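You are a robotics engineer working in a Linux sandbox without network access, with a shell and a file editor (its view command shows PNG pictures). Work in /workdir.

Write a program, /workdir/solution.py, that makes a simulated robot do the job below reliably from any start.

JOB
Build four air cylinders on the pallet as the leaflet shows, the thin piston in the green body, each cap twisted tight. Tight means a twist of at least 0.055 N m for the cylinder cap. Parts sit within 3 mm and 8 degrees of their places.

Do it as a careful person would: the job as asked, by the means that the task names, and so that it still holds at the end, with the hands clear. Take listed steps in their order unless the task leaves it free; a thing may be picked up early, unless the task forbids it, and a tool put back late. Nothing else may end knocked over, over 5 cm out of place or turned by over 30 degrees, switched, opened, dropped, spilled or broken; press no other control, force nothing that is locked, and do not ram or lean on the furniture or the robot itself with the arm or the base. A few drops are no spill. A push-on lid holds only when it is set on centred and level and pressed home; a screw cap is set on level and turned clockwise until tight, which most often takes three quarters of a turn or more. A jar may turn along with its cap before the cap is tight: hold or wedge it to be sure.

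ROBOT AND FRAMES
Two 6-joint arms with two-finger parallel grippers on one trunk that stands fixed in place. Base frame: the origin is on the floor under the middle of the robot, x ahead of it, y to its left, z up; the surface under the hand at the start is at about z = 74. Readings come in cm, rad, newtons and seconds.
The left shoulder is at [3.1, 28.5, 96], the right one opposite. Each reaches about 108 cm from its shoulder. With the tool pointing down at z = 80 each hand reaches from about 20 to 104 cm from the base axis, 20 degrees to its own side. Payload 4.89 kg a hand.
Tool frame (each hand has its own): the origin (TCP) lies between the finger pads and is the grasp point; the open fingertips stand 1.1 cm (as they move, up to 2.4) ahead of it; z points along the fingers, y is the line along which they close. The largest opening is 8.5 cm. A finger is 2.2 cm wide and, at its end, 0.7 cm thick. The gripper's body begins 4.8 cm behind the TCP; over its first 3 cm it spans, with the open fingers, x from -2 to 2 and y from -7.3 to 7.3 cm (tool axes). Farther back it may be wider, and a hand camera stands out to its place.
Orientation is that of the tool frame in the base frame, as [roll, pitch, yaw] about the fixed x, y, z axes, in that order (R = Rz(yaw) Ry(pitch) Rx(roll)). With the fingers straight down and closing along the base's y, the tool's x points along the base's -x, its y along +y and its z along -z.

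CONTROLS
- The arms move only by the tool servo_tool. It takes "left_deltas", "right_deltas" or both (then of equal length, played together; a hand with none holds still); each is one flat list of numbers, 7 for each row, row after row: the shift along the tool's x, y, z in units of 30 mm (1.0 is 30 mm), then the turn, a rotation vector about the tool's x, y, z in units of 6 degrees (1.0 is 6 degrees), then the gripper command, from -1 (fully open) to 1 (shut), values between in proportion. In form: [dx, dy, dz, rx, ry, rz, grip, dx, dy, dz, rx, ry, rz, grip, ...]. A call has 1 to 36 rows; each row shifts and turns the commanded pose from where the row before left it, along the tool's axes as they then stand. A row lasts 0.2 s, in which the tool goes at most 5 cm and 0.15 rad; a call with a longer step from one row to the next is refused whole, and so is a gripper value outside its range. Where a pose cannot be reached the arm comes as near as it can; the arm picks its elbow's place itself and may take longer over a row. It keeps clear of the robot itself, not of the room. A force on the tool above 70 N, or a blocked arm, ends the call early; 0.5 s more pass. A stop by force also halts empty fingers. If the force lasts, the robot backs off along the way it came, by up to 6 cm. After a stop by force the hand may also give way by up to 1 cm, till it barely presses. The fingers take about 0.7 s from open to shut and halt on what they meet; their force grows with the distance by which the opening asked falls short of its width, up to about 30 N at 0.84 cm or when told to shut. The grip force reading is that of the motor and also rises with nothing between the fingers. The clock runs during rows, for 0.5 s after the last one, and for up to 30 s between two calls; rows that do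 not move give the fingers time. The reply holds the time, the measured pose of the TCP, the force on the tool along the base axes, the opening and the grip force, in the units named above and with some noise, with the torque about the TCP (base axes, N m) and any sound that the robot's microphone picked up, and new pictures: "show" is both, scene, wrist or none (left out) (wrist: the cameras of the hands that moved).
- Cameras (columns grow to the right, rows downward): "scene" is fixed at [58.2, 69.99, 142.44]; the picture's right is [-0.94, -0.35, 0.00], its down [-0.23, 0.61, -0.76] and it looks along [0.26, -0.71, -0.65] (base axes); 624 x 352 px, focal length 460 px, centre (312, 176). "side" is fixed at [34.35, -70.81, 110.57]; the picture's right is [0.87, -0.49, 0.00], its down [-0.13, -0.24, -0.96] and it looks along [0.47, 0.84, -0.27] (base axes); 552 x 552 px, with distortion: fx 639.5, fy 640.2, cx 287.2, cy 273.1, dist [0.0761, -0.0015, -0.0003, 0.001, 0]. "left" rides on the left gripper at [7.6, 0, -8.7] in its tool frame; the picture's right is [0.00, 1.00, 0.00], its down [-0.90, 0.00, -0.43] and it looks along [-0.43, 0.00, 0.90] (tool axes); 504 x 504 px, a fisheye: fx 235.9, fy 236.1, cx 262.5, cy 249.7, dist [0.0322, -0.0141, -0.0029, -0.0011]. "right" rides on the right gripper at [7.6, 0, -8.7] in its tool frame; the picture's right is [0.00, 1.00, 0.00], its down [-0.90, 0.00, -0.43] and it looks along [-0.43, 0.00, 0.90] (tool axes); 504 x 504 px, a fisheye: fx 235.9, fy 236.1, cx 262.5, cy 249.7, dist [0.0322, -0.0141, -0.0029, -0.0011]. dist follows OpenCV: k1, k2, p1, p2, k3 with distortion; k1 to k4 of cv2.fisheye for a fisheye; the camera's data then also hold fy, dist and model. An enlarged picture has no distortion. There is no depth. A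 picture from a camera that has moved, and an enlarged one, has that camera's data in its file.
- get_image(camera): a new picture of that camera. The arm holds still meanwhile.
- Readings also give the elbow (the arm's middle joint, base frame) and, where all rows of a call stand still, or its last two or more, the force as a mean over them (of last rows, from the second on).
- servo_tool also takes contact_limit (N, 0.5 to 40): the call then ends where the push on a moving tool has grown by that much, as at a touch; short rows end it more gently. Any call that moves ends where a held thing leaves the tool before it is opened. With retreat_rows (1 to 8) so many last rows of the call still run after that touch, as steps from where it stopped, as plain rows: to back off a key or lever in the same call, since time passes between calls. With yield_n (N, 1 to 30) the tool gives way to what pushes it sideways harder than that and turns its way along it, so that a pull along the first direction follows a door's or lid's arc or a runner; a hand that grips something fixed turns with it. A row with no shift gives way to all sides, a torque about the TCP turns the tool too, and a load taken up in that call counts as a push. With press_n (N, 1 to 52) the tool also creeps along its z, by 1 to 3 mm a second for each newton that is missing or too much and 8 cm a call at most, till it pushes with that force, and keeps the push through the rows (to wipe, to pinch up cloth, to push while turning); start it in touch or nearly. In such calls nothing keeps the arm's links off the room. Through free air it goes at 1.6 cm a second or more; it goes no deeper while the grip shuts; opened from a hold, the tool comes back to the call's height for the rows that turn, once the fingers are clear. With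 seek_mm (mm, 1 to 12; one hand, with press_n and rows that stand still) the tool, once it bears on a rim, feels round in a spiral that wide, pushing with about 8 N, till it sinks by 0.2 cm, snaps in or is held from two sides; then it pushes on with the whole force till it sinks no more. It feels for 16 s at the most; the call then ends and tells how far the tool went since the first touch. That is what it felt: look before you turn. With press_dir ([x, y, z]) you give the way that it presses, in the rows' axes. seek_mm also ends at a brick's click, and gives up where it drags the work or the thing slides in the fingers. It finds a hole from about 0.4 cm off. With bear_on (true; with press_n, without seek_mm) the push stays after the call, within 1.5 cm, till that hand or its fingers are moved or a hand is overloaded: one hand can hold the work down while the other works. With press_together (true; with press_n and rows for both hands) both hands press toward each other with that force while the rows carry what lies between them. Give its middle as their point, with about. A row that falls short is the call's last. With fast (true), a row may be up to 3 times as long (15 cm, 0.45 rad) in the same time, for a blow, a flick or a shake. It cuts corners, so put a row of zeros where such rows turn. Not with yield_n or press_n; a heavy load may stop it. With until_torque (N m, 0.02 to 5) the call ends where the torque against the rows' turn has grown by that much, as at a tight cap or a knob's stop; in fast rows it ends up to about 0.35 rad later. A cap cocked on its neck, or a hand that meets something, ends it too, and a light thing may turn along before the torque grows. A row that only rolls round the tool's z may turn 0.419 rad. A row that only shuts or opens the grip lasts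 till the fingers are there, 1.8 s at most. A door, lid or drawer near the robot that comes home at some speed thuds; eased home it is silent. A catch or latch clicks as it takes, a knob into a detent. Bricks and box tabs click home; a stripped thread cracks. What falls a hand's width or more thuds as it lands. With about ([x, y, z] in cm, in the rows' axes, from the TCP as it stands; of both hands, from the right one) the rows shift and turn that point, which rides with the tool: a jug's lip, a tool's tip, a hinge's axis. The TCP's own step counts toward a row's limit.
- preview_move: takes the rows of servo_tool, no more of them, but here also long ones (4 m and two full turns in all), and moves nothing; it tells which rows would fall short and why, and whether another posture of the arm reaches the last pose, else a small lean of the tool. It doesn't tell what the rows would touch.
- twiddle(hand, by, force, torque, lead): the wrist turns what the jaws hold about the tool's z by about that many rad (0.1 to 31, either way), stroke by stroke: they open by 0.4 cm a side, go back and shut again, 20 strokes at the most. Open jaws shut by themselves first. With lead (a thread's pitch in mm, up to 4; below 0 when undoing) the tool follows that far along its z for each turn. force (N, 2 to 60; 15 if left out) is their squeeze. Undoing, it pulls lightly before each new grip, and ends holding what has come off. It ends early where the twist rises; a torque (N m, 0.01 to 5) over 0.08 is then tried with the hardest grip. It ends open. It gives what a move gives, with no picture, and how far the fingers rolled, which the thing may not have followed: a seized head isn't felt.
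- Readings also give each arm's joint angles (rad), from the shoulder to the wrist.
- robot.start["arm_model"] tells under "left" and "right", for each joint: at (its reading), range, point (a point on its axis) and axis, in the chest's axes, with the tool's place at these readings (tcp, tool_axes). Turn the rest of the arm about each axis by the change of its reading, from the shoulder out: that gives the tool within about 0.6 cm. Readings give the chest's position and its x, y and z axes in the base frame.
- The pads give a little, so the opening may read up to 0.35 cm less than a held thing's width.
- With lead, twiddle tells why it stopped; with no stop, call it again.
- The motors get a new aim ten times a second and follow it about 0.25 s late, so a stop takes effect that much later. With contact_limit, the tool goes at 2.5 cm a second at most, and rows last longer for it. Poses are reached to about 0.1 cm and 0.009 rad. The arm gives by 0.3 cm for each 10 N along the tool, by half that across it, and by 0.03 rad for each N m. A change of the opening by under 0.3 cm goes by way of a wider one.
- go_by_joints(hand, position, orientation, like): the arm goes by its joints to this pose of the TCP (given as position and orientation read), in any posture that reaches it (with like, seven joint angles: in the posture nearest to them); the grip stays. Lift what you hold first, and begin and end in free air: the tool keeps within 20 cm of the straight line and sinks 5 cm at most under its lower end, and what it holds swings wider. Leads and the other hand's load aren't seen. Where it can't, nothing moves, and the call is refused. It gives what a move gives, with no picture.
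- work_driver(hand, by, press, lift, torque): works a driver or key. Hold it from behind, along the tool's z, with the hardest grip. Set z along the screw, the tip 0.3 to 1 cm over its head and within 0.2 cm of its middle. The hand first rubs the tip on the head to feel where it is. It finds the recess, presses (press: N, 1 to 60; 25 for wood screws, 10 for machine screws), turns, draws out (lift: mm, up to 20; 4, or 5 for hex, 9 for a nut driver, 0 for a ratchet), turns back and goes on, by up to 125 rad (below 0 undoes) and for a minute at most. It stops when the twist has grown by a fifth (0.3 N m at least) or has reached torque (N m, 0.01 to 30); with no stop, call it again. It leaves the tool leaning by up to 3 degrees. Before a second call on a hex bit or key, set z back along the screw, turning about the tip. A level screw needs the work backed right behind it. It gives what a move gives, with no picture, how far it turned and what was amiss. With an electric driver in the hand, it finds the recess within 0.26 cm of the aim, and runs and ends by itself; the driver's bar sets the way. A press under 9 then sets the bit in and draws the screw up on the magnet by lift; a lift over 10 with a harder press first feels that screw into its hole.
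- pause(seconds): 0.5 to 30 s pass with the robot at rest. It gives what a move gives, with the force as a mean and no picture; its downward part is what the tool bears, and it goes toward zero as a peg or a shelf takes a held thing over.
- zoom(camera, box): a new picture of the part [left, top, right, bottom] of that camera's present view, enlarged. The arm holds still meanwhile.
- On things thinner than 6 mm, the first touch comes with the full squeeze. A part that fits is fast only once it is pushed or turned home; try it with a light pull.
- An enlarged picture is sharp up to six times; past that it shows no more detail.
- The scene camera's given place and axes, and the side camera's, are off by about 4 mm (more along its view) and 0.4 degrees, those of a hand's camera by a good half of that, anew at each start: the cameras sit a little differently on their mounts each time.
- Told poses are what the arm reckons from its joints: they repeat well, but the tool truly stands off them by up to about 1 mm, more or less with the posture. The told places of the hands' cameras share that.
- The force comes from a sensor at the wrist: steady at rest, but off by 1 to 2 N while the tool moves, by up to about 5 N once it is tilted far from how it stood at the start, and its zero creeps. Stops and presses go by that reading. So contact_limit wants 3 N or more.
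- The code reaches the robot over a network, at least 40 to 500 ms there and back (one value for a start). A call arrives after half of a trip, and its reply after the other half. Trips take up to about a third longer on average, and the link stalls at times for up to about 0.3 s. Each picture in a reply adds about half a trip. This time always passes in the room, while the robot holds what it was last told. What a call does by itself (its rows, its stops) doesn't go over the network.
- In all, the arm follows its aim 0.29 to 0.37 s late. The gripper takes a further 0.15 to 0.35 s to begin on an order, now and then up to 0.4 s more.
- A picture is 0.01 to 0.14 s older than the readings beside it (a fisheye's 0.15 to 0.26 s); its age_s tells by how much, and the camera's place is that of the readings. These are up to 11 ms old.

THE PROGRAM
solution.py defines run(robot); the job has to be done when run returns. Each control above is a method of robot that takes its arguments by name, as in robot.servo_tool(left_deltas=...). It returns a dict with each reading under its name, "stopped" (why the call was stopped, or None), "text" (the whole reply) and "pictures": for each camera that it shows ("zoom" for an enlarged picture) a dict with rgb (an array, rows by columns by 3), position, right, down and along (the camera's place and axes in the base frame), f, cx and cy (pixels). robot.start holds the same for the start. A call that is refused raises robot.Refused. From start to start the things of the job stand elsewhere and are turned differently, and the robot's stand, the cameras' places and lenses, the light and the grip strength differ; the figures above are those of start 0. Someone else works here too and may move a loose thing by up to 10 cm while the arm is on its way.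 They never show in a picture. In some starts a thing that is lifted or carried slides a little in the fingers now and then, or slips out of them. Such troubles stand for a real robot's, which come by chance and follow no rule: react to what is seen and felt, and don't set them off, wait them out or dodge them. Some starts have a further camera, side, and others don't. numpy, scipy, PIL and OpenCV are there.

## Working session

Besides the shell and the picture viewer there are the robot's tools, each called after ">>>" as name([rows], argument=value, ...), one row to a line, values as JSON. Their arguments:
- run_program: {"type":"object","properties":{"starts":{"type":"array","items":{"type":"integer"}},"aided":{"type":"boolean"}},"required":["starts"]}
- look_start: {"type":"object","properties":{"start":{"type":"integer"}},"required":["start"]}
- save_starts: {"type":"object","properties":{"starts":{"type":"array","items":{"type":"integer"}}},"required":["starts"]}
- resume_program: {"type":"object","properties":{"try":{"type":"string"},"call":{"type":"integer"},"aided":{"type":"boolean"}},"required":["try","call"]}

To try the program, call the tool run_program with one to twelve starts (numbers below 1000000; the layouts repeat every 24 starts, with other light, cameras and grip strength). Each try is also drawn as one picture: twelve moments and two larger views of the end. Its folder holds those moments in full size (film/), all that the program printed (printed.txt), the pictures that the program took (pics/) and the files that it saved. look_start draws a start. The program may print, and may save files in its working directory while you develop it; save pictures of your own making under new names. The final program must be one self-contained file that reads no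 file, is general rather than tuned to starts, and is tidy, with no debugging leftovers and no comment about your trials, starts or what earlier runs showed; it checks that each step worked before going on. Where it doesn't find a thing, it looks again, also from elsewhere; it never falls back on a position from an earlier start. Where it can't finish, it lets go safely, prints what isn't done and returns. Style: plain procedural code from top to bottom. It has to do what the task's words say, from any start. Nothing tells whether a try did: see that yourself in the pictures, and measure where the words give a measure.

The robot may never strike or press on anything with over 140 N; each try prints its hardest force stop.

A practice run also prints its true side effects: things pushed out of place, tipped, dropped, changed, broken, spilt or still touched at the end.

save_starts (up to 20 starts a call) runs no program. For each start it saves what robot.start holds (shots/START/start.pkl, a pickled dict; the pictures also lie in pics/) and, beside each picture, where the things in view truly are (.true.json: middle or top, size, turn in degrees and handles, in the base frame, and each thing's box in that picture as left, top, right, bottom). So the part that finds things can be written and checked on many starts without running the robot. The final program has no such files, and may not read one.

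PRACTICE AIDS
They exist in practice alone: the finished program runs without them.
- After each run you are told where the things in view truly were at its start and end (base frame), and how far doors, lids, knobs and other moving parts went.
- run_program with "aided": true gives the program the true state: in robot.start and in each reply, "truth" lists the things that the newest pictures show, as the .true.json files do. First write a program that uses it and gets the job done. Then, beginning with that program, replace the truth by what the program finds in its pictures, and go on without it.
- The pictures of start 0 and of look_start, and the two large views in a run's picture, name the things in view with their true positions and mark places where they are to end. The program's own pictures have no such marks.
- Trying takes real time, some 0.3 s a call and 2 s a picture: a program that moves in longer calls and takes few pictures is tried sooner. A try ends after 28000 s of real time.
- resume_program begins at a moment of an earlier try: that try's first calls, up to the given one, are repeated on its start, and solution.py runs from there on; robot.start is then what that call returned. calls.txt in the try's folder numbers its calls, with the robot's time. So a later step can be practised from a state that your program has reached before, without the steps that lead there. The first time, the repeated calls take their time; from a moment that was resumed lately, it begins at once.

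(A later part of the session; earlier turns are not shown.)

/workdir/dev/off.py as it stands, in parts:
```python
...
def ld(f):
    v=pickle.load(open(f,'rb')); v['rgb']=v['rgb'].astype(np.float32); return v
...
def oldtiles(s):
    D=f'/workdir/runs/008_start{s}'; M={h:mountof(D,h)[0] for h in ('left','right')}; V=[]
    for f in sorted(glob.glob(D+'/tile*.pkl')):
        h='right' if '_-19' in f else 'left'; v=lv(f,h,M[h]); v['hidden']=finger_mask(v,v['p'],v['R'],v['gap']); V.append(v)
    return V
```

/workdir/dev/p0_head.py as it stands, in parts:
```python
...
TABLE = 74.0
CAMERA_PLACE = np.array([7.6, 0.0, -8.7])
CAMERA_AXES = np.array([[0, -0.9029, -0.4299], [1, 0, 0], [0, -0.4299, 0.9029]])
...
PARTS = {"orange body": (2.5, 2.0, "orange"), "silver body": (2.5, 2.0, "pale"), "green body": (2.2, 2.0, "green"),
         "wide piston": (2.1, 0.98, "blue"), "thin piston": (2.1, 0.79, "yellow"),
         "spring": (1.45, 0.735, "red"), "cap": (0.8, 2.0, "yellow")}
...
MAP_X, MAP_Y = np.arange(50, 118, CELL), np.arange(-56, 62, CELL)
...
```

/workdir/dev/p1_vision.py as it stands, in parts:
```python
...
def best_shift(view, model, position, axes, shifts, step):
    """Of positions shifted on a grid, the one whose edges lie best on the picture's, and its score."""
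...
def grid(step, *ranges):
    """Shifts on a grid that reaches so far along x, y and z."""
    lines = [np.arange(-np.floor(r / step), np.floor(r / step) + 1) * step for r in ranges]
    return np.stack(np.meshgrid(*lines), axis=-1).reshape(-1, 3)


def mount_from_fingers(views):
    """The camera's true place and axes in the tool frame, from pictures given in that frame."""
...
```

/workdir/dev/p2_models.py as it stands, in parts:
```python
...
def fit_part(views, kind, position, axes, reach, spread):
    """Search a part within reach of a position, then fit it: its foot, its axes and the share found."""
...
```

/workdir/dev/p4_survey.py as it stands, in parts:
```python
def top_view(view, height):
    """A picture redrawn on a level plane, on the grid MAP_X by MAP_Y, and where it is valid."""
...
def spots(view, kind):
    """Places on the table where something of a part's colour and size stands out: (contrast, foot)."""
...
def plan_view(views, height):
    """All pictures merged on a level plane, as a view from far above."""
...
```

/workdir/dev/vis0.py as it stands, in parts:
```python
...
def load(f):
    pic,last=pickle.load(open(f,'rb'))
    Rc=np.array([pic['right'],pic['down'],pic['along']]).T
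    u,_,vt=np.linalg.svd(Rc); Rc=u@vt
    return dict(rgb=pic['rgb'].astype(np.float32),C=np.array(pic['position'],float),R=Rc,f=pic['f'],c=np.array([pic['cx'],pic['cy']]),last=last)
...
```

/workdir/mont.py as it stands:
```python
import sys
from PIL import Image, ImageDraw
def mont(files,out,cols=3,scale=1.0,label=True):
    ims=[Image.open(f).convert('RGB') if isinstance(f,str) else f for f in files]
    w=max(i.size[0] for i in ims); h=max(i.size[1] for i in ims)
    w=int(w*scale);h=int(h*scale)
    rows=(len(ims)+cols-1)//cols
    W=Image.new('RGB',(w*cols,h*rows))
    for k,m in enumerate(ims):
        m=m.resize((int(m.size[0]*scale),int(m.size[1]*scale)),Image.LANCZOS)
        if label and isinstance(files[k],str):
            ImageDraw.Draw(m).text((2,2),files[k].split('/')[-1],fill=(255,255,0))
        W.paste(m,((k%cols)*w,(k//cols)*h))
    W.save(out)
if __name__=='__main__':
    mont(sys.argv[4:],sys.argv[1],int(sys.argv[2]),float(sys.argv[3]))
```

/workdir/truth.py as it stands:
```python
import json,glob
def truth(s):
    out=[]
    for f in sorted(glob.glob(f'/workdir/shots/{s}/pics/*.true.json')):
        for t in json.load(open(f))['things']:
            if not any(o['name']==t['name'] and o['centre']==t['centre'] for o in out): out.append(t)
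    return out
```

>>> run_program(starts=[24,25,27,28,29,31,32,33])

```text
start 24: the program ran to its end; ended at 39 s after 32 calls; force stops 0; side effects: none; picture: runs/018_start24/film.png
truly, at the start (base frame, cm): assembly pallet middle [86.1, 4.3, 76.0], turned -3.0 degrees; wide-bore cylinder body middle [79.8, 21.0, 75.2], turned -180.0 degrees; wide piston middle [76.0, -0.9, 75.0], turned 28.0 degrees; coil spring middle [75.0, -6.7, 74.7], turned -164.0 degrees; narrow-bore cylinder body middle [70.8, 21.3, 75.1], turned -1.0 degrees; thin piston middle [99.0, 27.4, 75.0], turned 6.0 degrees; coil spring middle [90.8, 18.0, 74.7], turned -93.0 degrees; wide-bore cylinder body middle [69.5, 8.5, 75.2], turned 21.0 degrees; wide piston middle [72.8, 31.3, 75.0], turned 113.0 degrees; coil spring middle [75.3, 13.1, 74.7], turned 69.0 degrees; wide-bore cylinder body middle [88.8, 27.5, 75.2], turned -82.0 degrees; wide piston middle [68.6, 26.4, 75.0], turned -11.0 degrees; coil spring middle [71.4, -6.0, 74.7], turned 150.0 degrees; cylinder cap middle [83.8, -10.0, 74.4], turned 140.0 degrees; cylinder cap middle [77.1, -21.1, 74.4], turned -144.0 degrees; cylinder cap middle [69.0, -12.8, 74.4], turned 57.0 degrees
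truly, at the end (base frame, cm): assembly pallet middle [86.1, 4.3, 76.0], turned -3.0 degrees; wide-bore cylinder body middle [79.8, 21.0, 75.2], turned -180.0 degrees; wide piston middle [76.0, -0.9, 75.0], turned 28.0 degrees; coil spring middle [75.0, -6.7, 74.7], turned -164.0 degrees; narrow-bore cylinder body middle [70.8, 21.3, 75.1], turned -1.0 degrees; thin piston middle [99.0, 27.4, 75.0], turned 6.0 degrees; coil spring middle [90.8, 18.0, 74.7], turned -93.0 degrees; wide-bore cylinder body middle [69.5, 8.5, 75.2], turned 21.0 degrees; wide piston middle [72.8, 31.3, 75.0], turned 113.0 degrees; coil spring middle [75.3, 13.1, 74.7], turned 69.0 degrees; wide-bore cylinder body middle [88.8, 27.5, 75.2], turned -82.0 degrees; wide piston middle [68.6, 26.4, 75.0], turned -11.0 degrees; coil spring middle [71.4, -6.0, 74.7], turned 150.0 degrees; cylinder cap middle [83.8, -10.0, 74.4], turned 140.0 degrees; cylinder cap middle [77.1, -21.1, 74.4], turned -144.0 degrees; cylinder cap middle [69.0, -12.8, 74.4], turned 57.0 degrees
left True [ 7.759  0.175 -8.521]
right True [ 7.587  0.105 -9.152]
None None None

start 25: the program ran to its end; ended at 36 s after 32 calls; force stops 0; side effects: none; picture: runs/018_start25/film.png
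truly, at the start (base frame, cm): assembly pallet middle [85.7, 10.6, 76.0], turned -3.0 degrees; wide-bore cylinder body middle [75.2, 32.5, 75.2], turned -64.0 degrees; wide piston middle [85.9, 31.2, 75.0], turned -42.0 degrees; coil spring middle [67.6, 13.2, 74.7], turned 140.0 degrees; narrow-bore cylinder body middle [93.5, 33.9, 75.1], turned 77.0 degrees; thin piston middle [63.6, 14.1, 75.0], turned -126.0 degrees; coil spring middle [91.7, -10.4, 74.7], turned 96.0 degrees; wide-bore cylinder body middle [81.6, 24.6, 75.2], turned 54.0 degrees; wide piston middle [65.1, 3.0, 75.0], turned 25.0 degrees; coil spring middle [68.5, 25.6, 74.7], turned 67.0 degrees; wide-bore cylinder body middle [67.1, 35.1, 75.2], turned -53.0 degrees; wide piston middle [73.3, 5.9, 75.0], turned 46.0 degrees; coil spring middle [83.5, -11.1, 74.7], turned 8.0 degrees; cylinder cap middle [73.6, 25.6, 74.4], turned 82.0 degrees; cylinder cap middle [70.2, -7.0, 74.4], turned -175.0 degrees; cylinder cap middle [88.2, -17.9, 74.4], turned -131.0 degrees
truly, at the end (base frame, cm): assembly pallet middle [85.7, 10.6, 76.0], turned -3.0 degrees; wide-bore cylinder body middle [75.2, 32.5, 75.2], turned -64.0 degrees; wide piston middle [85.9, 31.2, 75.0], turned -42.0 degrees; coil spring middle [67.6, 13.2, 74.7], turned 140.0 degrees; narrow-bore cylinder body middle [93.5, 33.9, 75.1], turned 77.0 degrees; thin piston middle [63.6, 14.1, 75.0], turned -126.0 degrees; coil spring middle [91.7, -10.4, 74.7], turned 96.0 degrees; wide-bore cylinder body middle [81.6, 24.6, 75.2], turned 54.0 degrees; wide piston middle [65.1, 3.0, 75.0], turned 25.0 degrees; coil spring middle [68.5, 25.6, 74.7], turned 67.0 degrees; wide-bore cylinder body middle [67.1, 35.1, 75.2], turned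 -53.0 degrees; wide piston middle [73.3, 5.9, 75.0], turned 46.0 degrees; coil spring middle [83.5, -11.1, 74.7], turned 8.0 degrees; cylinder cap middle [73.6, 25.6, 74.4], turned 82.0 degrees; cylinder cap middle [70.2, -7.0, 74.4], turned -175.0 degrees; cylinder cap middle [88.2, -17.9, 74.4], turned -131.0 degrees
left True [ 7.526  0.149 -8.615]
right True [ 7.617  0.257 -9.111]
None None None

start 27: the program ran to its end; ended at 37 s after 32 calls; force stops 0; side effects: none; picture: runs/018_start27/film.png
truly, at the start (base frame, cm): assembly pallet middle [84.3, 6.5, 76.0], turned -1.0 degrees; wide-bore cylinder body middle [71.6, 31.1, 75.2], turned 124.0 degrees; wide piston middle [65.0, -3.7, 75.0], turned -58.0 degrees; coil spring middle [64.8, 15.2, 74.7], turned 28.0 degrees; narrow-bore cylinder body middle [67.2, 4.5, 75.1], turned -99.0 degrees; thin piston middle [73.7, 37.9, 75.0], turned -68.0 degrees; coil spring middle [72.2, 13.4, 74.7], turned 131.0 degrees; wide-bore cylinder body middle [78.4, 22.4, 75.2], turned 85.0 degrees; wide piston middle [73.6, 5.7, 75.0], turned -121.0 degrees; coil spring middle [71.0, 25.7, 74.7], turned 83.0 degrees; wide-bore cylinder body middle [95.6, 31.3, 75.2], turned 115.0 degrees; wide piston middle [67.9, 10.9, 75.0], turned -97.0 degrees; coil spring middle [70.6, -2.5, 74.7], turned 38.0 degrees; cylinder cap middle [88.9, -20.5, 74.4], turned 2.0 degrees; cylinder cap middle [86.7, -14.1, 74.4], turned 18.0 degrees; cylinder cap middle [76.7, -19.3, 74.4], turned -4.0 degrees
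truly, at the end (base frame, cm): assembly pallet middle [84.3, 6.5, 76.0], turned -1.0 degrees; wide-bore cylinder body middle [71.6, 31.1, 75.2], turned 124.0 degrees; wide piston middle [65.0, -3.7, 75.0], turned -58.0 degrees; coil spring middle [64.8, 15.2, 74.7], turned 28.0 degrees; narrow-bore cylinder body middle [67.2, 4.5, 75.1], turned -99.0 degrees; thin piston middle [73.7, 37.9, 75.0], turned -68.0 degrees; coil spring middle [72.2, 13.4, 74.7], turned 131.0 degrees; wide-bore cylinder body middle [78.4, 22.4, 75.2], turned 85.0 degrees; wide piston middle [73.6, 5.7, 75.0], turned -121.0 degrees; coil spring middle [71.0, 25.7, 74.7], turned 83.0 degrees; wide-bore cylinder body middle [95.6, 31.3, 75.2], turned 115.0 degrees; wide piston middle [67.9, 10.9, 75.0], turned -97.0 degrees; coil spring middle [70.6, -2.5, 74.7], turned 38.0 degrees; cylinder cap middle [88.9, -20.5, 74.4], turned 2.0 degrees; cylinder cap middle [86.7, -14.1, 74.4], turned 18.0 degrees; cylinder cap middle [76.7, -19.3, 74.4], turned -4.0 degrees
left True [ 7.63   0.1   -8.954]
right False [ 7.6  0.  -8.7]
None None None

start 28: the program ran to its end; ended at 42 s after 32 calls; force stops 0; side effects: none; picture: runs/018_start28/film.png
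truly, at the start (base frame, cm): assembly pallet middle [88.4, 10.4, 76.0], turned -172.0 degrees; wide-bore cylinder body middle [74.3, 21.2, 75.2], turned 97.0 degrees; wide piston middle [76.0, 29.8, 75.0], turned 168.0 degrees; coil spring middle [85.4, -20.7, 74.7], turned 40.0 degrees; narrow-bore cylinder body middle [81.0, 32.4, 75.1], turned 87.0 degrees; thin piston middle [67.8, 3.5, 75.0], turned 21.0 degrees; coil spring middle [88.4, -4.8, 74.7], turned -102.0 degrees; wide-bore cylinder body middle [70.7, 27.9, 75.2], turned -86.0 degrees; wide piston middle [67.2, 20.8, 75.0], turned 107.0 degrees; coil spring middle [94.6, -16.6, 74.7], turned -75.0 degrees; wide-bore cylinder body middle [89.0, 29.1, 75.2], turned -9.0 degrees; wide piston middle [72.3, 5.5, 75.0], turned -89.0 degrees; coil spring middle [78.8, -13.5, 74.7], turned 68.0 degrees; cylinder cap middle [69.5, -25.1, 74.4], turned -177.0 degrees; cylinder cap middle [91.7, -26.8, 74.4], turned -57.0 degrees; cylinder cap middle [81.6, -8.0, 74.4], turned 118.0 degrees
truly, at the end (base frame, cm): assembly pallet middle [88.4, 10.4, 76.0], turned -172.0 degrees; wide-bore cylinder body middle [74.3, 21.2, 75.2], turned 97.0 degrees; wide piston middle [76.0, 29.8, 75.0], turned 168.0 degrees; coil spring middle [85.4, -20.7, 74.7], turned 40.0 degrees; narrow-bore cylinder body middle [81.0, 32.4, 75.1], turned 87.0 degrees; thin piston middle [67.8, 3.5, 75.0], turned 21.0 degrees; coil spring middle [88.4, -4.8, 74.7], turned -102.0 degrees; wide-bore cylinder body middle [70.7, 27.9, 75.2], turned -86.0 degrees; wide piston middle [67.2, 20.8, 75.0], turned 107.0 degrees; coil spring middle [94.6, -16.6, 74.7], turned -75.0 degrees; wide-bore cylinder body middle [89.0, 29.1,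 75.2], turned -9.0 degrees; wide piston middle [72.3, 5.5, 75.0], turned -89.0 degrees; coil spring middle [78.8, -13.5, 74.7], turned 68.0 degrees; cylinder cap middle [69.5, -25.1, 74.4], turned -177.0 degrees; cylinder cap middle [91.7, -26.8, 74.4], turned -57.0 degrees; cylinder cap middle [81.6, -8.0, 74.4], turned 118.0 degrees
left True [ 7.746 -0.095 -9.033]
right True [ 7.535  0.037 -8.936]
None None None

start 29: the program ran to its end; ended at 49 s after 32 calls; force stops 0; side effects: none; picture: runs/018_start29/film.png
truly, at the start (base frame, cm): assembly pallet middle [80.9, 2.9, 76.0], turned 5.0 degrees; wide-bore cylinder body middle [70.4, 19.1, 75.2], turned -63.0 degrees; wide piston middle [80.8, 16.1, 75.0], turned 73.0 degrees; coil spring middle [68.1, -23.4, 74.7], turned 111.0 degrees; narrow-bore cylinder body middle [62.2, 26.2, 75.1], turned -82.0 degrees; thin piston middle [77.6, -12.1, 75.0], turned -112.0 degrees; coil spring middle [69.6, 13.2, 74.7], turned -32.0 degrees; wide-bore cylinder body middle [75.2, 31.0, 75.2], turned 93.0 degrees; wide piston middle [84.4, 26.9, 75.0], turned -3.0 degrees; coil spring middle [60.0, 3.8, 74.7], turned 152.0 degrees; wide-bore cylinder body middle [77.4, 23.6, 75.2], turned 131.0 degrees; wide piston middle [66.0, 33.0, 75.0], turned -137.0 degrees; coil spring middle [71.2, -9.0, 74.7], turned 157.0 degrees; cylinder cap middle [61.8, -11.2, 74.4], turned 119.0 degrees; cylinder cap middle [96.8, -24.2, 74.4], turned 53.0 degrees; cylinder cap middle [63.4, 19.9, 74.4], turned -171.0 degrees
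truly, at the end (base frame, cm): assembly pallet middle [80.9, 2.9, 76.0], turned 5.0 degrees; wide-bore cylinder body middle [70.4, 19.1, 75.2], turned -63.0 degrees; wide piston middle [80.8, 16.1, 75.0], turned 73.0 degrees; coil spring middle [68.1, -23.4, 74.7], turned 111.0 degrees; narrow-bore cylinder body middle [62.2, 26.2, 75.1], turned -82.0 degrees; thin piston middle [77.6, -12.1, 75.0], turned -112.0 degrees; coil spring middle [69.6, 13.2, 74.7], turned -32.0 degrees; wide-bore cylinder body middle [75.2, 31.0, 75.2], turned 93.0 degrees; wide piston middle [84.4, 26.9, 75.0], turned -3.0 degrees; coil spring middle [60.0, 3.8, 74.7], turned 152.0 degrees; wide-bore cylinder body middle [77.4, 23.6, 75.2], turned 131.0 degrees; wide piston middle [66.0, 33.0, 75.0], turned -137.0 degrees; coil spring middle [71.2, -9.0, 74.7], turned 157.0 degrees; cylinder cap middle [61.8, -11.2, 74.4], turned 119.0 degrees; cylinder cap middle [96.8, -24.2, 74.4], turned 53.0 degrees; cylinder cap middle [63.4, 19.9, 74.4], turned -171.0 degrees
left True [ 7.463 -0.075 -8.358]
right True [ 7.221 -0.129 -8.545]
None None None

start 31: the program ran to its end; ended at 36 s after 32 calls; force stops 0; side effects: none; picture: runs/018_start31/film.png
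truly, at the start (base frame, cm): assembly pallet middle [88.5, 8.0, 76.0], turned 0.0 degrees; wide-bore cylinder body middle [80.5, 34.7, 75.2], turned 126.0 degrees; wide piston middle [70.5, 2.2, 75.0], turned -132.0 degrees; coil spring middle [75.0, 3.5, 74.7], turned -7.0 degrees; narrow-bore cylinder body middle [92.0, 32.7, 75.1], turned -21.0 degrees; thin piston middle [82.0, -3.8, 75.0], turned -152.0 degrees; coil spring middle [74.4, 8.9, 74.7], turned -83.0 degrees; wide-bore cylinder body middle [81.1, 23.1, 75.2], turned -107.0 degrees; wide piston middle [91.4, 24.0, 75.0], turned -17.0 degrees; coil spring middle [92.6, -15.9, 74.7], turned 159.0 degrees; wide-bore cylinder body middle [72.3, 31.6, 75.2], turned -149.0 degrees; wide piston middle [79.7, 10.9, 75.0], turned -18.0 degrees; coil spring middle [78.9, 5.7, 74.7], turned 76.0 degrees; cylinder cap middle [86.9, -13.7, 74.4], turned -131.0 degrees; cylinder cap middle [72.6, -6.6, 74.4], turned 10.0 degrees; cylinder cap middle [92.0, -4.8, 74.4], turned -106.0 degrees
truly, at the end (base frame, cm): assembly pallet middle [88.5, 8.0, 76.0], turned 0.0 degrees; wide-bore cylinder body middle [80.5, 34.7, 75.2], turned 126.0 degrees; wide piston middle [70.5, 2.2, 75.0], turned -132.0 degrees; coil spring middle [75.0, 3.5, 74.7], turned -7.0 degrees; narrow-bore cylinder body middle [92.0, 32.7, 75.1], turned -21.0 degrees; thin piston middle [82.0, -3.8, 75.0], turned -152.0 degrees; coil spring middle [74.4, 8.9, 74.7], turned -83.0 degrees; wide-bore cylinder body middle [81.1, 23.1, 75.2], turned -107.0 degrees; wide piston middle [91.4, 24.0, 75.0], turned -17.0 degrees; coil spring middle [92.6, -15.9, 74.7], turned 159.0 degrees; wide-bore cylinder body middle [72.3, 31.6, 75.2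], turned -149.0 degrees; wide piston middle [79.7, 10.9, 75.0], turned -18.0 degrees; coil spring middle [78.9, 5.7, 74.7], turned 76.0 degrees; cylinder cap middle [86.9, -13.7, 74.4], turned -131.0 degrees; cylinder cap middle [72.6, -6.6, 74.4], turned 10.0 degrees; cylinder cap middle [92.0, -4.8, 74.4], turned -106.0 degrees
left True [ 8.03   0.128 -9.056]
right True [ 7.441  0.243 -8.62 ]
None None None

start 32: the program ran to its end; ended at 42 s after 32 calls; force stops 0; side effects: none; picture: runs/018_start32/film.png
truly, at the start (base frame, cm): assembly pallet middle [83.5, -2.0, 76.0], turned 0.0 degrees; wide-bore cylinder body middle [80.6, 20.7, 75.2], turned 15.0 degrees; wide piston middle [77.2, 14.2, 75.0], turned 100.0 degrees; coil spring middle [75.0, 10.3, 74.7], turned -23.0 degrees; narrow-bore cylinder body middle [73.3, 25.8, 75.1], turned 116.0 degrees; thin piston middle [64.8, 14.6, 75.0], turned 143.0 degrees; coil spring middle [68.2, 6.7, 74.7], turned 73.0 degrees; wide-bore cylinder body middle [94.0, 23.4, 75.2], turned 49.0 degrees; wide piston middle [73.8, 1.7, 75.0], turned 132.0 degrees; coil spring middle [68.8, -31.0, 74.7], turned -170.0 degrees; wide-bore cylinder body middle [89.9, 15.4, 75.2], turned 19.0 degrees; wide piston middle [64.7, 0.8, 75.0], turned -102.0 degrees; coil spring middle [74.7, -24.4, 74.7], turned -71.0 degrees; cylinder cap middle [69.3, -8.3, 74.4], turned 143.0 degrees; cylinder cap middle [71.8, -16.4, 74.4], turned 29.0 degrees; cylinder cap middle [80.7, -22.9, 74.4], turned 72.0 degrees
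truly, at the end (base frame, cm): assembly pallet middle [83.5, -2.0, 76.0], turned 0.0 degrees; wide-bore cylinder body middle [80.6, 20.7, 75.2], turned 15.0 degrees; wide piston middle [77.2, 14.2, 75.0], turned 100.0 degrees; coil spring middle [75.0, 10.3, 74.7], turned -23.0 degrees; narrow-bore cylinder body middle [73.3, 25.8, 75.1], turned 116.0 degrees; thin piston middle [64.8, 14.6, 75.0], turned 143.0 degrees; coil spring middle [68.2, 6.7, 74.7], turned 73.0 degrees; wide-bore cylinder body middle [94.0, 23.4, 75.2], turned 49.0 degrees; wide piston middle [73.8, 1.7, 75.0], turned 132.0 degrees; coil spring middle [68.8, -31.0, 74.7], turned -170.0 degrees; wide-bore cylinder body middle [89.9, 15.4, 75.2], turned 19.0 degrees; wide piston middle [64.7, 0.8, 75.0], turned -102.0 degrees; coil spring middle [74.7, -24.4, 74.7], turned -71.0 degrees; cylinder cap middle [69.3, -8.3, 74.4], turned 143.0 degrees; cylinder cap middle [71.8, -16.4, 74.4], turned 29.0 degrees; cylinder cap middle [80.7, -22.9, 74.4], turned 72.0 degrees
left True [ 7.319  0.247 -7.948]
right True [ 7.274 -0.003 -8.684]
None None None

start 33: the program ran to its end; ended at 40 s after 32 calls; force stops 0; side effects: none; picture: runs/018_start33/film.png
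truly, at the start (base frame, cm): assembly pallet middle [86.1, 15.1, 76.0], turned 1.0 degrees; wide-bore cylinder body middle [74.6, 25.7, 75.2], turned -33.0 degrees; wide piston middle [87.6, 28.4, 75.0], turned -69.0 degrees; coil spring middle [64.8, 1.9, 74.7], turned 123.0 degrees; narrow-bore cylinder body middle [91.4, 38.3, 75.1], turned 118.0 degrees; thin piston middle [69.3, 2.8, 75.0], turned -95.0 degrees; coil spring middle [88.9, -2.6, 74.7], turned 157.0 degrees; wide-bore cylinder body middle [78.9, 39.9, 75.2], turned 59.0 degrees; wide piston middle [85.5, 34.5, 75.0], turned 137.0 degrees; coil spring middle [73.0, 17.3, 74.7], turned 28.0 degrees; wide-bore cylinder body middle [66.2, 23.5, 75.2], turned 180.0 degrees; wide piston middle [66.1, -9.6, 75.0], turned 14.0 degrees; coil spring middle [72.4, -16.2, 74.7], turned -7.0 degrees; cylinder cap middle [72.2, -2.3, 74.4], turned 22.0 degrees; cylinder cap middle [72.8, 10.4, 74.4], turned -93.0 degrees; cylinder cap middle [66.0, 10.5, 74.4], turned 47.0 degrees
truly, at the end (base frame, cm): assembly pallet middle [86.1, 15.1, 76.0], turned 1.0 degrees; wide-bore cylinder body middle [74.6, 25.7, 75.2], turned -33.0 degrees; wide piston middle [87.6, 28.4, 75.0], turned -69.0 degrees; coil spring middle [64.8, 1.9, 74.7], turned 123.0 degrees; narrow-bore cylinder body middle [91.4, 38.3, 75.1], turned 118.0 degrees; thin piston middle [69.3, 2.8, 75.0], turned -95.0 degrees; coil spring middle [88.9, -2.6, 74.7], turned 157.0 degrees; wide-bore cylinder body middle [78.9, 39.9, 75.2], turned 59.0 degrees; wide piston middle [85.5, 34.5, 75.0], turned 137.0 degrees; coil spring middle [73.0, 17.3, 74.7], turned 28.0 degrees; wide-bore cylinder body middle [66.2, 23.5, 75.2], turned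 180.0 degrees; wide piston middle [66.1, -9.6, 75.0], turned 14.0 degrees; coil spring middle [72.4, -16.2, 74.7], turned -7.0 degrees; cylinder cap middle [72.2, -2.3, 74.4], turned 22.0 degrees; cylinder cap middle [72.8, 10.4, 74.4], turned -93.0 degrees; cylinder cap middle [66.0, 10.5, 74.4], turned 47.0 degrees
left True [ 7.361 -0.021 -8.692]
right True [ 7.738  0.244 -8.737]
None None None
```

```bash
cd /workdir
ls runs/018_start27/pics; cd runs/018_start27/pics; python3 /workdir/mont.py /tmp/m.png 4 .9 $(ls *zoom*.png | head -4)
```

```text
000_left.json
000_left.png
000_right.json
000_right.png
000_scene.json
000_scene.png
000_side.json
000_side.png
001_left.json
001_left.png
002_right.json
002_right.png
006_zoom.json
006_zoom.png
010_zoom.json
010_zoom.png
018_zoom.json
018_zoom.png
022_zoom.json
022_zoom.png
028_zoom.json
028_zoom.png
029_zoom.json
029_zoom.png
032_zoom.json
032_zoom.png
033_zoom.json
033_zoom.png
037_zoom.json
037_zoom.png
038_zoom.json
038_zoom.png
```

View /tmp/m.png

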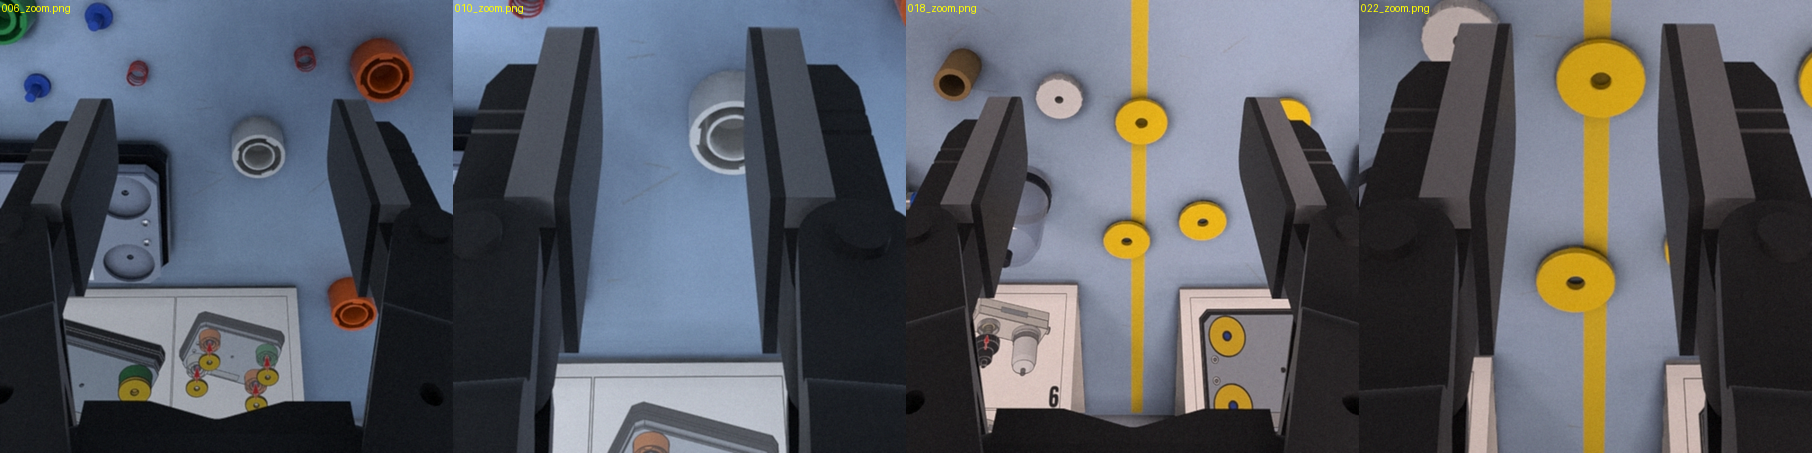

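```bash
cd /workdir/dev; cat > t9.py <<'E'
from off import *
import json
def fv(D,n,g):
    j=json.load(open(f'{D}/pics/{n:03d}_zoom.json')); j=j.get('camera',j) if isinstance(j.get('camera'),dict) else j
    return dict(rgb=np.array(Image.open(f'{D}/pics/{n:03d}_zoom.png').convert('RGB')).astype(np.float32),eye=CAMERA_PLACE,axes=CAMERA_AXES,f=j['f'],centre=np.array([j['cx'],j['cy']]),gap=g)
if __name__=='__main__':
  for s in (24,25,27,28,29,31,32,33):
    D=f'/workdir/runs/018_start{s}'
    for h,ns in (('l',(6,10)),('r',(18,22))):
        V=[fv(D,n,g) for n,g in zip(ns,(5.035,2.035))]
        p1,s1=best_shift(V[0],finger_model,np.zeros(3),np.eye(3),grid(.12,.85,.85,.85),.12)
        p2,s2=best_shift(V[0],finger_model,p1,np.eye(3),grid(.04,.2,.2,.2),.04)
        r=mount_from_fingers(V); print(s,h,p1,'%.2f'%s1,p2,'%.2f'%s2,r[0]-CAMERA_PLACE,'%.2f'%r[2],np.degrees(Rotation.from_matrix(r[1]@CAMERA_AXES.T).as_rotvec()))
E
cat ../runs/018_start27/pics/018_zoom.json | head -c 600; echo; python3 t9.py
```

```text
{"position": [52.49, -19.98, 110.73], "right": [0.0009, 1.0, -0.0003], "down": [0.9027, -0.0007, 0.4303], "along": [0.4303, -0.0007, -0.9027], "f": 622.9, "cx": 251.8, "cy": 46.0, "age_s": 0.174}Traceback (most recent call last):
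  File "/workdir/dev/t9.py", line 10, in <module>
    V=[fv(D,n,g) for n,g in zip(ns,(5.035,2.035))]
       ~~^^^^^^^
  File "/workdir/dev/t9.py", line 4, in fv
    j=json.load(open(f'{D}/pics/{n:03d}_zoom.json')); j=j.get('camera',j) if isinstance(j.get('camera'),dict) else j
                ~~~~^^^^^^^^^^^^^^^^^^^^^^^^^^^^^^^
FileNotFoundError: [Errno 2] No such file or directory: '/workdir/runs/018_start24/pics/006_zoom.json'
```

```bash
cd /workdir/dev; python3 - <<'E'
s=open('t9.py').read()
s=s.replace("""    for h,ns in (('l',(6,10)),('r',(18,22))):""","""    N=sorted(int(os.path.basename(f)[:3]) for f in glob.glob(D+'/pics/*zoom.json'))
    for h,ns in (('l',N[:2]),('r',N[2:4])):""")
open('t9.py','w').write(s)
E
python3 t9.py
```

```text
24 l [-0.12 -0.24 -0.24] 0.84 [-0.16 -0.2  -0.16] 0.83 [0.165 0.161 0.177] 0.99 [-0.099 -0.095 -0.054]
24 r [ 0.   -0.12  0.48] 0.88 [ 0.   -0.12  0.44] 0.85 [ 0.001  0.092 -0.462] 0.98 [-0.054  0.018 -0.039]
25 l [ 0.12 -0.12 -0.12] 0.88 [ 0.08 -0.16 -0.08] 0.83 [-0.084  0.149  0.094] 0.98 [ 0.102 -0.041 -0.035]
25 r [ 0.   -0.24  0.36] 0.86 [ 0.   -0.24  0.4 ] 0.82 [ 0.008  0.26  -0.403] 0.98 [ 0.113 -0.06  -0.085]
27 l [ 0.   -0.12  0.24] 0.88 [ 0.   -0.12  0.24] 0.82 [-0.012  0.107 -0.221] 1.00 [ 0.093  0.024 -0.054]
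27 r [0.12 0.   0.12] 0.88 [0.12 0.   0.08] 0.84 [-0.106 -0.011 -0.075] 0.93 [ 0.059 -0.078 -0.071]
28 l [-0.12  0.12  0.24] 0.84 [-0.12  0.08  0.28] 0.81 [ 0.141 -0.093 -0.325] 0.95 [ 0.067 -0.068 -0.077]
28 r [0.12 0.   0.24] 0.89 [ 0.08 -0.04  0.28] 0.88 [-0.045  0.042 -0.298] 0.92 [ 0.051 -0.058 -0.022]
29 l [ 0.12  0.12 -0.36] 0.71 [ 0.16  0.08 -0.36] 0.74 [-0.143 -0.071  0.351] 0.96 [ 0.029 -0.032  0.01 ]
29 r [ 0.36  0.12 -0.12] 0.89 [ 0.36  0.12 -0.12] 0.82 [-0.325 -0.134  0.098] 0.99 [-0.117 -0.043  0.16 ]
31 l [-0.36 -0.12  0.24] 0.85 [-0.4  -0.16  0.32] 0.80 [ 0.433  0.111 -0.342] 0.94 [ 0.079 -0.103 -0.3  ]
31 r [ 0.24 -0.24 -0.12] 0.88 [ 0.2  -0.24 -0.08] 0.86 [-0.157  0.235  0.071] 0.99 [-0.053 -0.132  0.084]
32 l [ 0.24 -0.24 -0.72] 0.89 [ 0.28 -0.24 -0.72] 0.86 [-0.287  0.247  0.762] 0.93 [ 0.061 -0.046  0.002]
32 r [0.36 0.   0.  ] 0.83 [ 0.36  0.   -0.04] 0.79 [-0.321 -0.02   0.01 ] 0.97 [ 0.046 -0.092 -0.131]
33 l [0.24 0.   0.  ] 0.90 [ 0.28  0.   -0.04] 0.87 [-0.264 -0.023  0.034] 0.93 [ 0.049 -0.071 -0.11 ]
33 r [-0.12 -0.24  0.  ] 0.90 [-0.12 -0.24  0.04] 0.87 [ 0.127  0.239 -0.01 ] 0.96 [-0.047 -0.096  0.033]
```

```bash
cd /workdir/dev; cat >> off.py <<'E'

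def tiles(s):
    if s<24: return oldtiles(s)
    return [ld(f) for f in sorted(glob.glob(f'/workdir/runs/018_start{s}/tile*.pkl'))]
SS=(24,25,2,27,28,29,6,31,32,33,10,11)
E
cat > t10.py <<'E'
from off import *
ims=[]
for s in SS:
    V=tiles(s); ims.append(Image.fromarray(plan_view(V,TABLE)['rgb'].astype(np.uint8)[::-1,::-1]))
    # table vs paper ratio
    T=truth(s%24); pal=[t for t in T if 'pallet' in t['name']][0]['centre']
    out=[]
    for v in V:
        rgb,valid=top_view(v,TABLE); x,y=np.meshgrid(MAP_X,MAP_Y,indexing='ij')
        w=np.log((rgb[...,0]+5)/(rgb[...,2]+5)); b=rgb.mean(axis=2)
        t=valid&(x>72)&(x<pal[0]+8)&(y<33); p=valid&(x>pal[0]+10)&(x<pal[0]+14)&(abs(y-pal[1])<12)
        if p.sum()>500: out.append('tab %.2f..%.2f..%.2f b%.0f pap %.2f b%.0f'%(*np.percentile(w[t],[20,50,80]),np.median(b[t]),np.percentile(w[p],70),np.percentile(b[p],70)))
    print(s,' | '.join(out))
mont(ims,'/tmp/m.png',3,.66)
E
python3 t10.py
```

```text
24 tab -0.33..-0.32..-0.30 b132 pap 0.80 b156 | tab -0.14..-0.08..-0.05 b132 pap 0.15 b141
25 tab -0.30..-0.29..-0.28 b128 pap 0.00 b148 | tab -0.29..-0.26..-0.21 b124 pap -0.01 b113
2 tab -0.46..-0.44..-0.44 b111 pap -0.15 b154 | tab -0.44..-0.38..-0.35 b141 pap -0.15 b141
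27 tab -0.16..-0.14..-0.13 b153 pap 0.12 b175 | tab -0.37..-0.30..-0.27 b129 pap -0.08 b141
28 tab -0.28..-0.27..-0.26 b170 pap -0.01 b201 | tab -0.28..-0.26..-0.21 b172 pap -0.03 b164
29 tab -0.33..-0.32..-0.30 b128 pap -0.04 b104 | tab -0.38..-0.31..-0.29 b122 pap -0.08 b142
6 tab -0.38..-0.36..-0.29 b125 pap -0.07 b152 | tab -0.37..-0.35..-0.29 b122 pap -0.09 b121
31 tab -0.41..-0.39..-0.37 b125 pap -0.08 b153 | tab -0.38..-0.37..-0.36 b121 pap -0.06 b152 | tab -0.38..-0.35..-0.29 b112 pap -0.08 b121
32 tab -0.32..-0.30..-0.23 b144 pap -0.03 b175 | tab -0.33..-0.29..-0.23 b129 pap -0.04 b163
33 tab -0.45..-0.44..-0.42 b149 pap -0.13 b196 | tab -0.44..-0.42..-0.37 b137 pap -0.15 b138
10 tab -0.27..-0.25..-0.24 b160 pap 0.02 b203 | tab -0.35..-0.34..-0.33 b126 pap -0.05 b151 | tab -0.34..-0.32..-0.27 b129 pap -0.05 b125
11 tab -0.34..-0.33..-0.31 b123 pap -0.02 b104 | tab -0.30..-0.28..-0.22 b97 pap 0.01 b108
```

View /tmp/m.png

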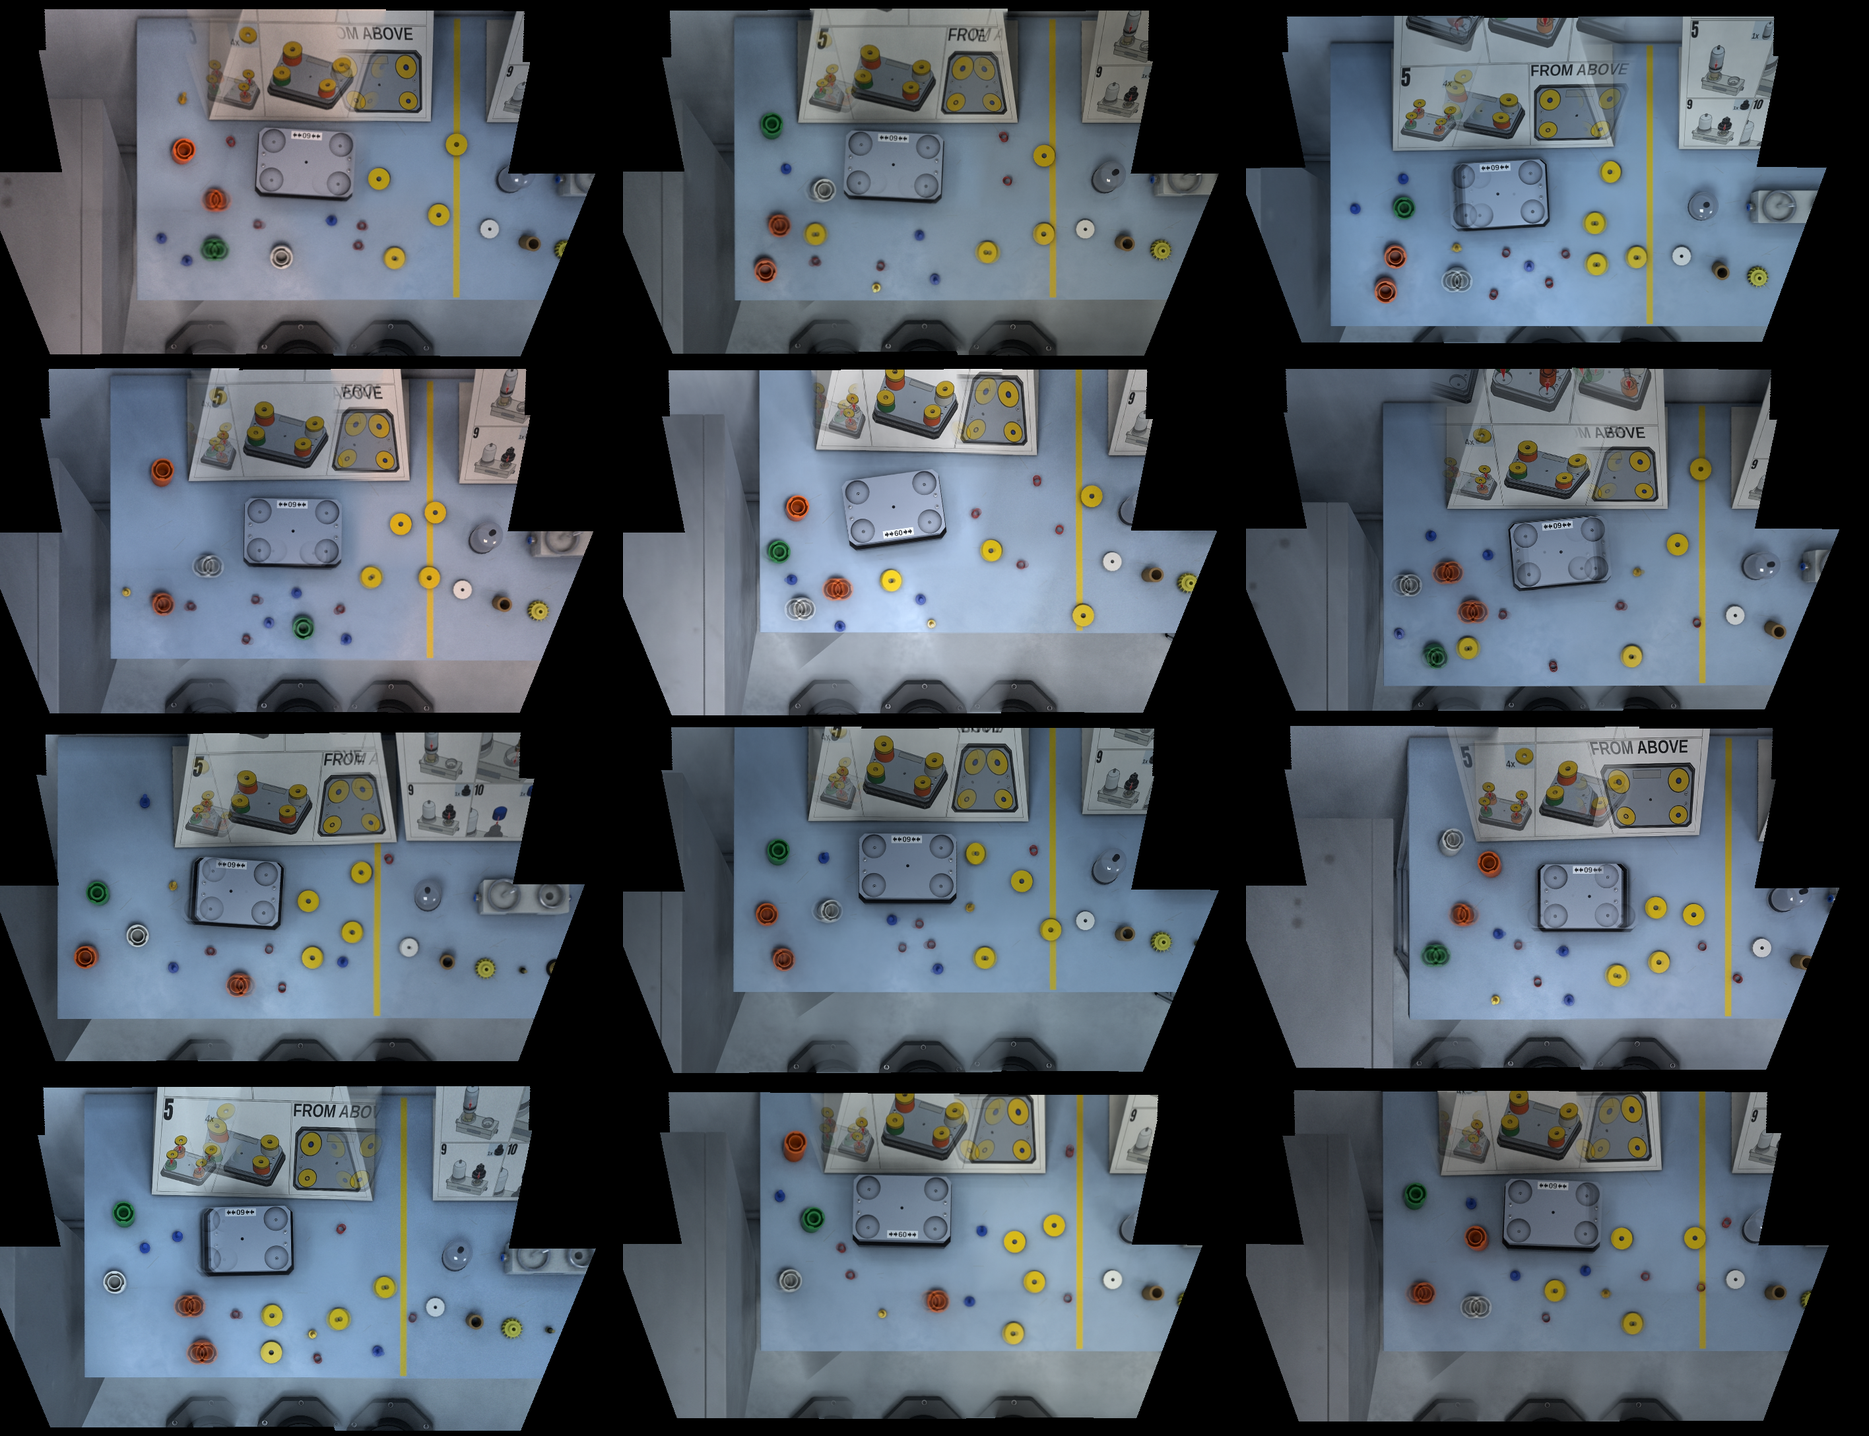

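```bash
cd /workdir/dev; cat > t11.py <<'E'
from off import *
import time
NAME={'orange body':'wide-bore','silver body':'wide-bore','green body':'narrow','wide piston':'wide piston','thin piston':'thin piston','spring':'spring','cap':'cap'}
def one(s):
    V=tiles(s); T=truth(s%24); lines=[]
    pal=[t for t in T if 'pallet' in t['name']][0]['centre']
    for kind in PARTS:
        S=sorted([(*x,v) for v in V for x in spots(v,kind)],key=lambda x:-x[0]); good={}; bad=[]
        for c,p,v in S:
            t=min(T,key=lambda t:np.linalg.norm(p[:2]-t['centre'][:2])); d=np.linalg.norm(p[:2]-t['centre'][:2])
            if p[0]>pal[0]+8 and abs(p[1]-pal[1])<22: continue
            if d<2.8 and 'body' in t['name'] and 'body' not in kind: continue
            q=fit_part([v],kind,p,np.eye(3),.6,(1,1,.01,1e-4,1e-4))[2]
            if d<1.2 and NAME[kind] in t['name']: good.setdefault(tuple(t['centre']),[]).append((q,c))
            else: bad.append((q,c,t['name'].split()[-1][:4] if d<1.2 else '(%.0f,%.0f)'%tuple(p[:2])))
        lines.append('%s %s'%(kind[:6],' '.join('%.0f/%.0f'%(100*max(g)[0],100*max(g)[1]) for g in good.values()))+(' X'+' '.join('%.0f/%.0f%s'%(100*b[0],100*b[1],b[2]) for b in sorted(bad)[::-1][:3]) if bad else ''))
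    return '%d: '%s+' | '.join(lines)
if __name__=='__main__':
    from multiprocessing import Pool
    for l in Pool(2).imap(one,SS): print(l)
E
time python3 t11.py
```

```text
24: orange 85/100 93/99 X27/18cap | silver  X29/17(82,-44) 26/47(110,-31) 26/65(75,-30) | green  90/96 | wide p 100/52 68/84 68/80 X31/31(84,-44) 31/31(84,-44) 31/31(84,-44) | thin p 77/89 X51/29(83,-11) 48/31cap 48/33(85,-11) | spring 44/65 34/80 41/74 41/75 | cap 100/97 100/96 100/87 X100/80(90,-24) 38/18(72,-38) 38/18(72,-38)
25: orange 92/99 93/95 | silver 94/69 X29/24(82,4) 26/19(90,18) 26/53(83,16) | green  93/98 | wide p 81/88 100/28 99/17 X39/20(84,-38) 39/20(84,-38) 39/20(84,-38) | thin p 100/98 X58/33(70,-41) 53/37(110,-33) 52/31(74,24) | spring 45/75 40/73 40/81 41/66 X30/39(111,-34) 23/41(99,-34) | cap 100/98 100/98 97/73 X94/73(74,-18) 45/87(71,-40) 44/27(72,-33)
2: orange 93/90 94/89 | silver 93/52 X30/61(79,-38) 26/18(77,20) 23/62(70,-21) | green  93/98 | wide p 97/96 100/95 100/31 X37/18(79,-34) 37/18(79,-34) 37/18(78,-34) | thin p 100/97 X69/35(65,-36) 48/32(77,-5) 48/31cap | spring 46/58 42/69 40/65 48/51 X26/29(93,-28) 24/29(93,-28) 24/29(93,-28) | cap 100/98 100/98 100/97 X100/62(69,-12) 39/81(66,-35) 34/19(67,-28)
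27: orange 93/95 93/94 | silver 91/68 X30/19(81,-1) 28/26(81,14) 27/38(81,1) | green  93/90 | wide p 100/56 81/45 100/21 X40/19(84,-39) 40/19(84,-39) 40/19(84,-38) | thin p 100/89 X63/34(70,-41) 62/32(77,-10) 58/26(76,-18) | spring 47/60 43/68 41/75 42/71 X27/18(111,-34) 15/19(79,-1) | cap 100/96 100/81 100/76 X100/98(77,-8) 100/97(76,-8) 45/85(70,-40)
28: orange 94/100 94/98 | silver 93/19 X30/16(86,3) 30/36(100,-15) 28/34(79,-30) | green  94/99 | wide p 100/31 100/32 100/17 | thin p 100/44 X62/30(69,-26) 59/22(77,-38) 58/24(77,-39) | spring 49/64 39/81 38/81 44/64 | cap 100/98 99/82 100/62 X100/99(76,11) 100/97(76,11) 39/79(104,-12)
29: orange 94/100 94/99 | silver 94/58 X27/27(77,10) 27/15(79,-36) 26/39(78,-3) | green  94/90 | wide p 100/97 100/96 100/28 X28/31(79,-43) 27/31(79,-44) 27/31(79,-44) | thin p 100/95 X50/31(84,-19) 47/31(82,-21) 45/22(66,-39) | spring 44/70 49/59 43/75 45/59 | cap 100/97 98/97 100/80 X100/98(83,-20) 100/96(83,-20) 26/26(67,-38)
6: orange 93/100 94/98 | silver 93/62 X30/22(82,-43) 27/28(82,24) 27/20(89,24) | green  94/100 | wide p 100/39 99/91 X44/93(100,-33) | thin p 100/97 X88/34(70,-31) 58/32(84,4) 58/32(84,3) | spring 38/76 42/73 44/60 53/45 X23/34(112,-20) 17/36(99,-23) 17/25(98,-32) | cap 100/99 100/98 100/96 X100/81(88,-6) 43/81(71,-30) 43/81(70,-30)
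31: orange 94/99 93/97 | silver 94/62 X26/62(80,-25) 26/62(80,-25) 26/62(80,-25) | green  94/98 | wide p 78/97 100/46 100/95 | thin p 100/96 X63/36(75,-41) 54/51(82,-20) 53/23(77,-32) | spring 52/51 51/50 37/74 52/40 X23/34(104,-34) | cap 100/98 94/97 100/96 X100/80(78,-19) 47/80(76,-40) 35/24(76,-33)
32: orange 94/100 94/97 | silver 93/59 X33/33(80,5) 30/15(80,-7) 30/22(88,5) | green  94/98 | wide p 100/52 100/31 100/81 | thin p 100/99 X61/30(81,-17) 49/32cap 49/33(70,-9) | spring 52/46 37/75 44/61 54/60 | cap 100/98 100/97 100/97 X100/99(82,-16) 100/98(82,-16) 100/96(82,-16)
33: orange 94/98 94/96 | silver 94/55 X34/15(82,-34) 33/17(83,21) 31/38(95,-7) | green  94/97 | wide p 83/98 91/49 99/96 X31/19(84,-33) 31/19(84,-33) 31/19(84,-33) | thin p 100/98 X56/32(79,-12) 56/32(77,-12) 53/32(77,-10) | spring 48/61 50/42 38/73 42/70 X28/32(99,-28) 26/32(99,-28) 26/32(112,-27) | cap 100/98 100/97 100/96 X100/95(78,-11) 100/85(78,-11) 48/78(70,-35)
10: orange 93/99 | silver 93/73 X26/38(100,-16) 25/46(80,-30) 23/25(88,2) | green  93/97 | wide p 70/96 70/92 94/82 | thin p 100/97 X47/31(78,-17) 46/42(77,-39) 44/31(78,-15) | spring 36/95 41/69 37/73 48/55 | cap 100/98 98/98 100/97 X100/97(90,-20) 49/90(111,-13) 40/81(104,-14)
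11: orange 93/100 94/97 | silver 93/67 X26/66(80,-30) 26/66(79,-30) 26/66(79,-30) | green  93/95 | wide p 82/96 100/87 100/92 | thin p 100/96 X51/56(77,-24) 51/31(76,4) 50/31(78,4) | spring 53/55 37/79 51/55 53/38 | cap 100/98 100/97 97/73 X100/98(77,3) 37/25(77,-38) 21/16pist
real	1m41.297s
user	3m4.445s
sys	0m3.178s
```

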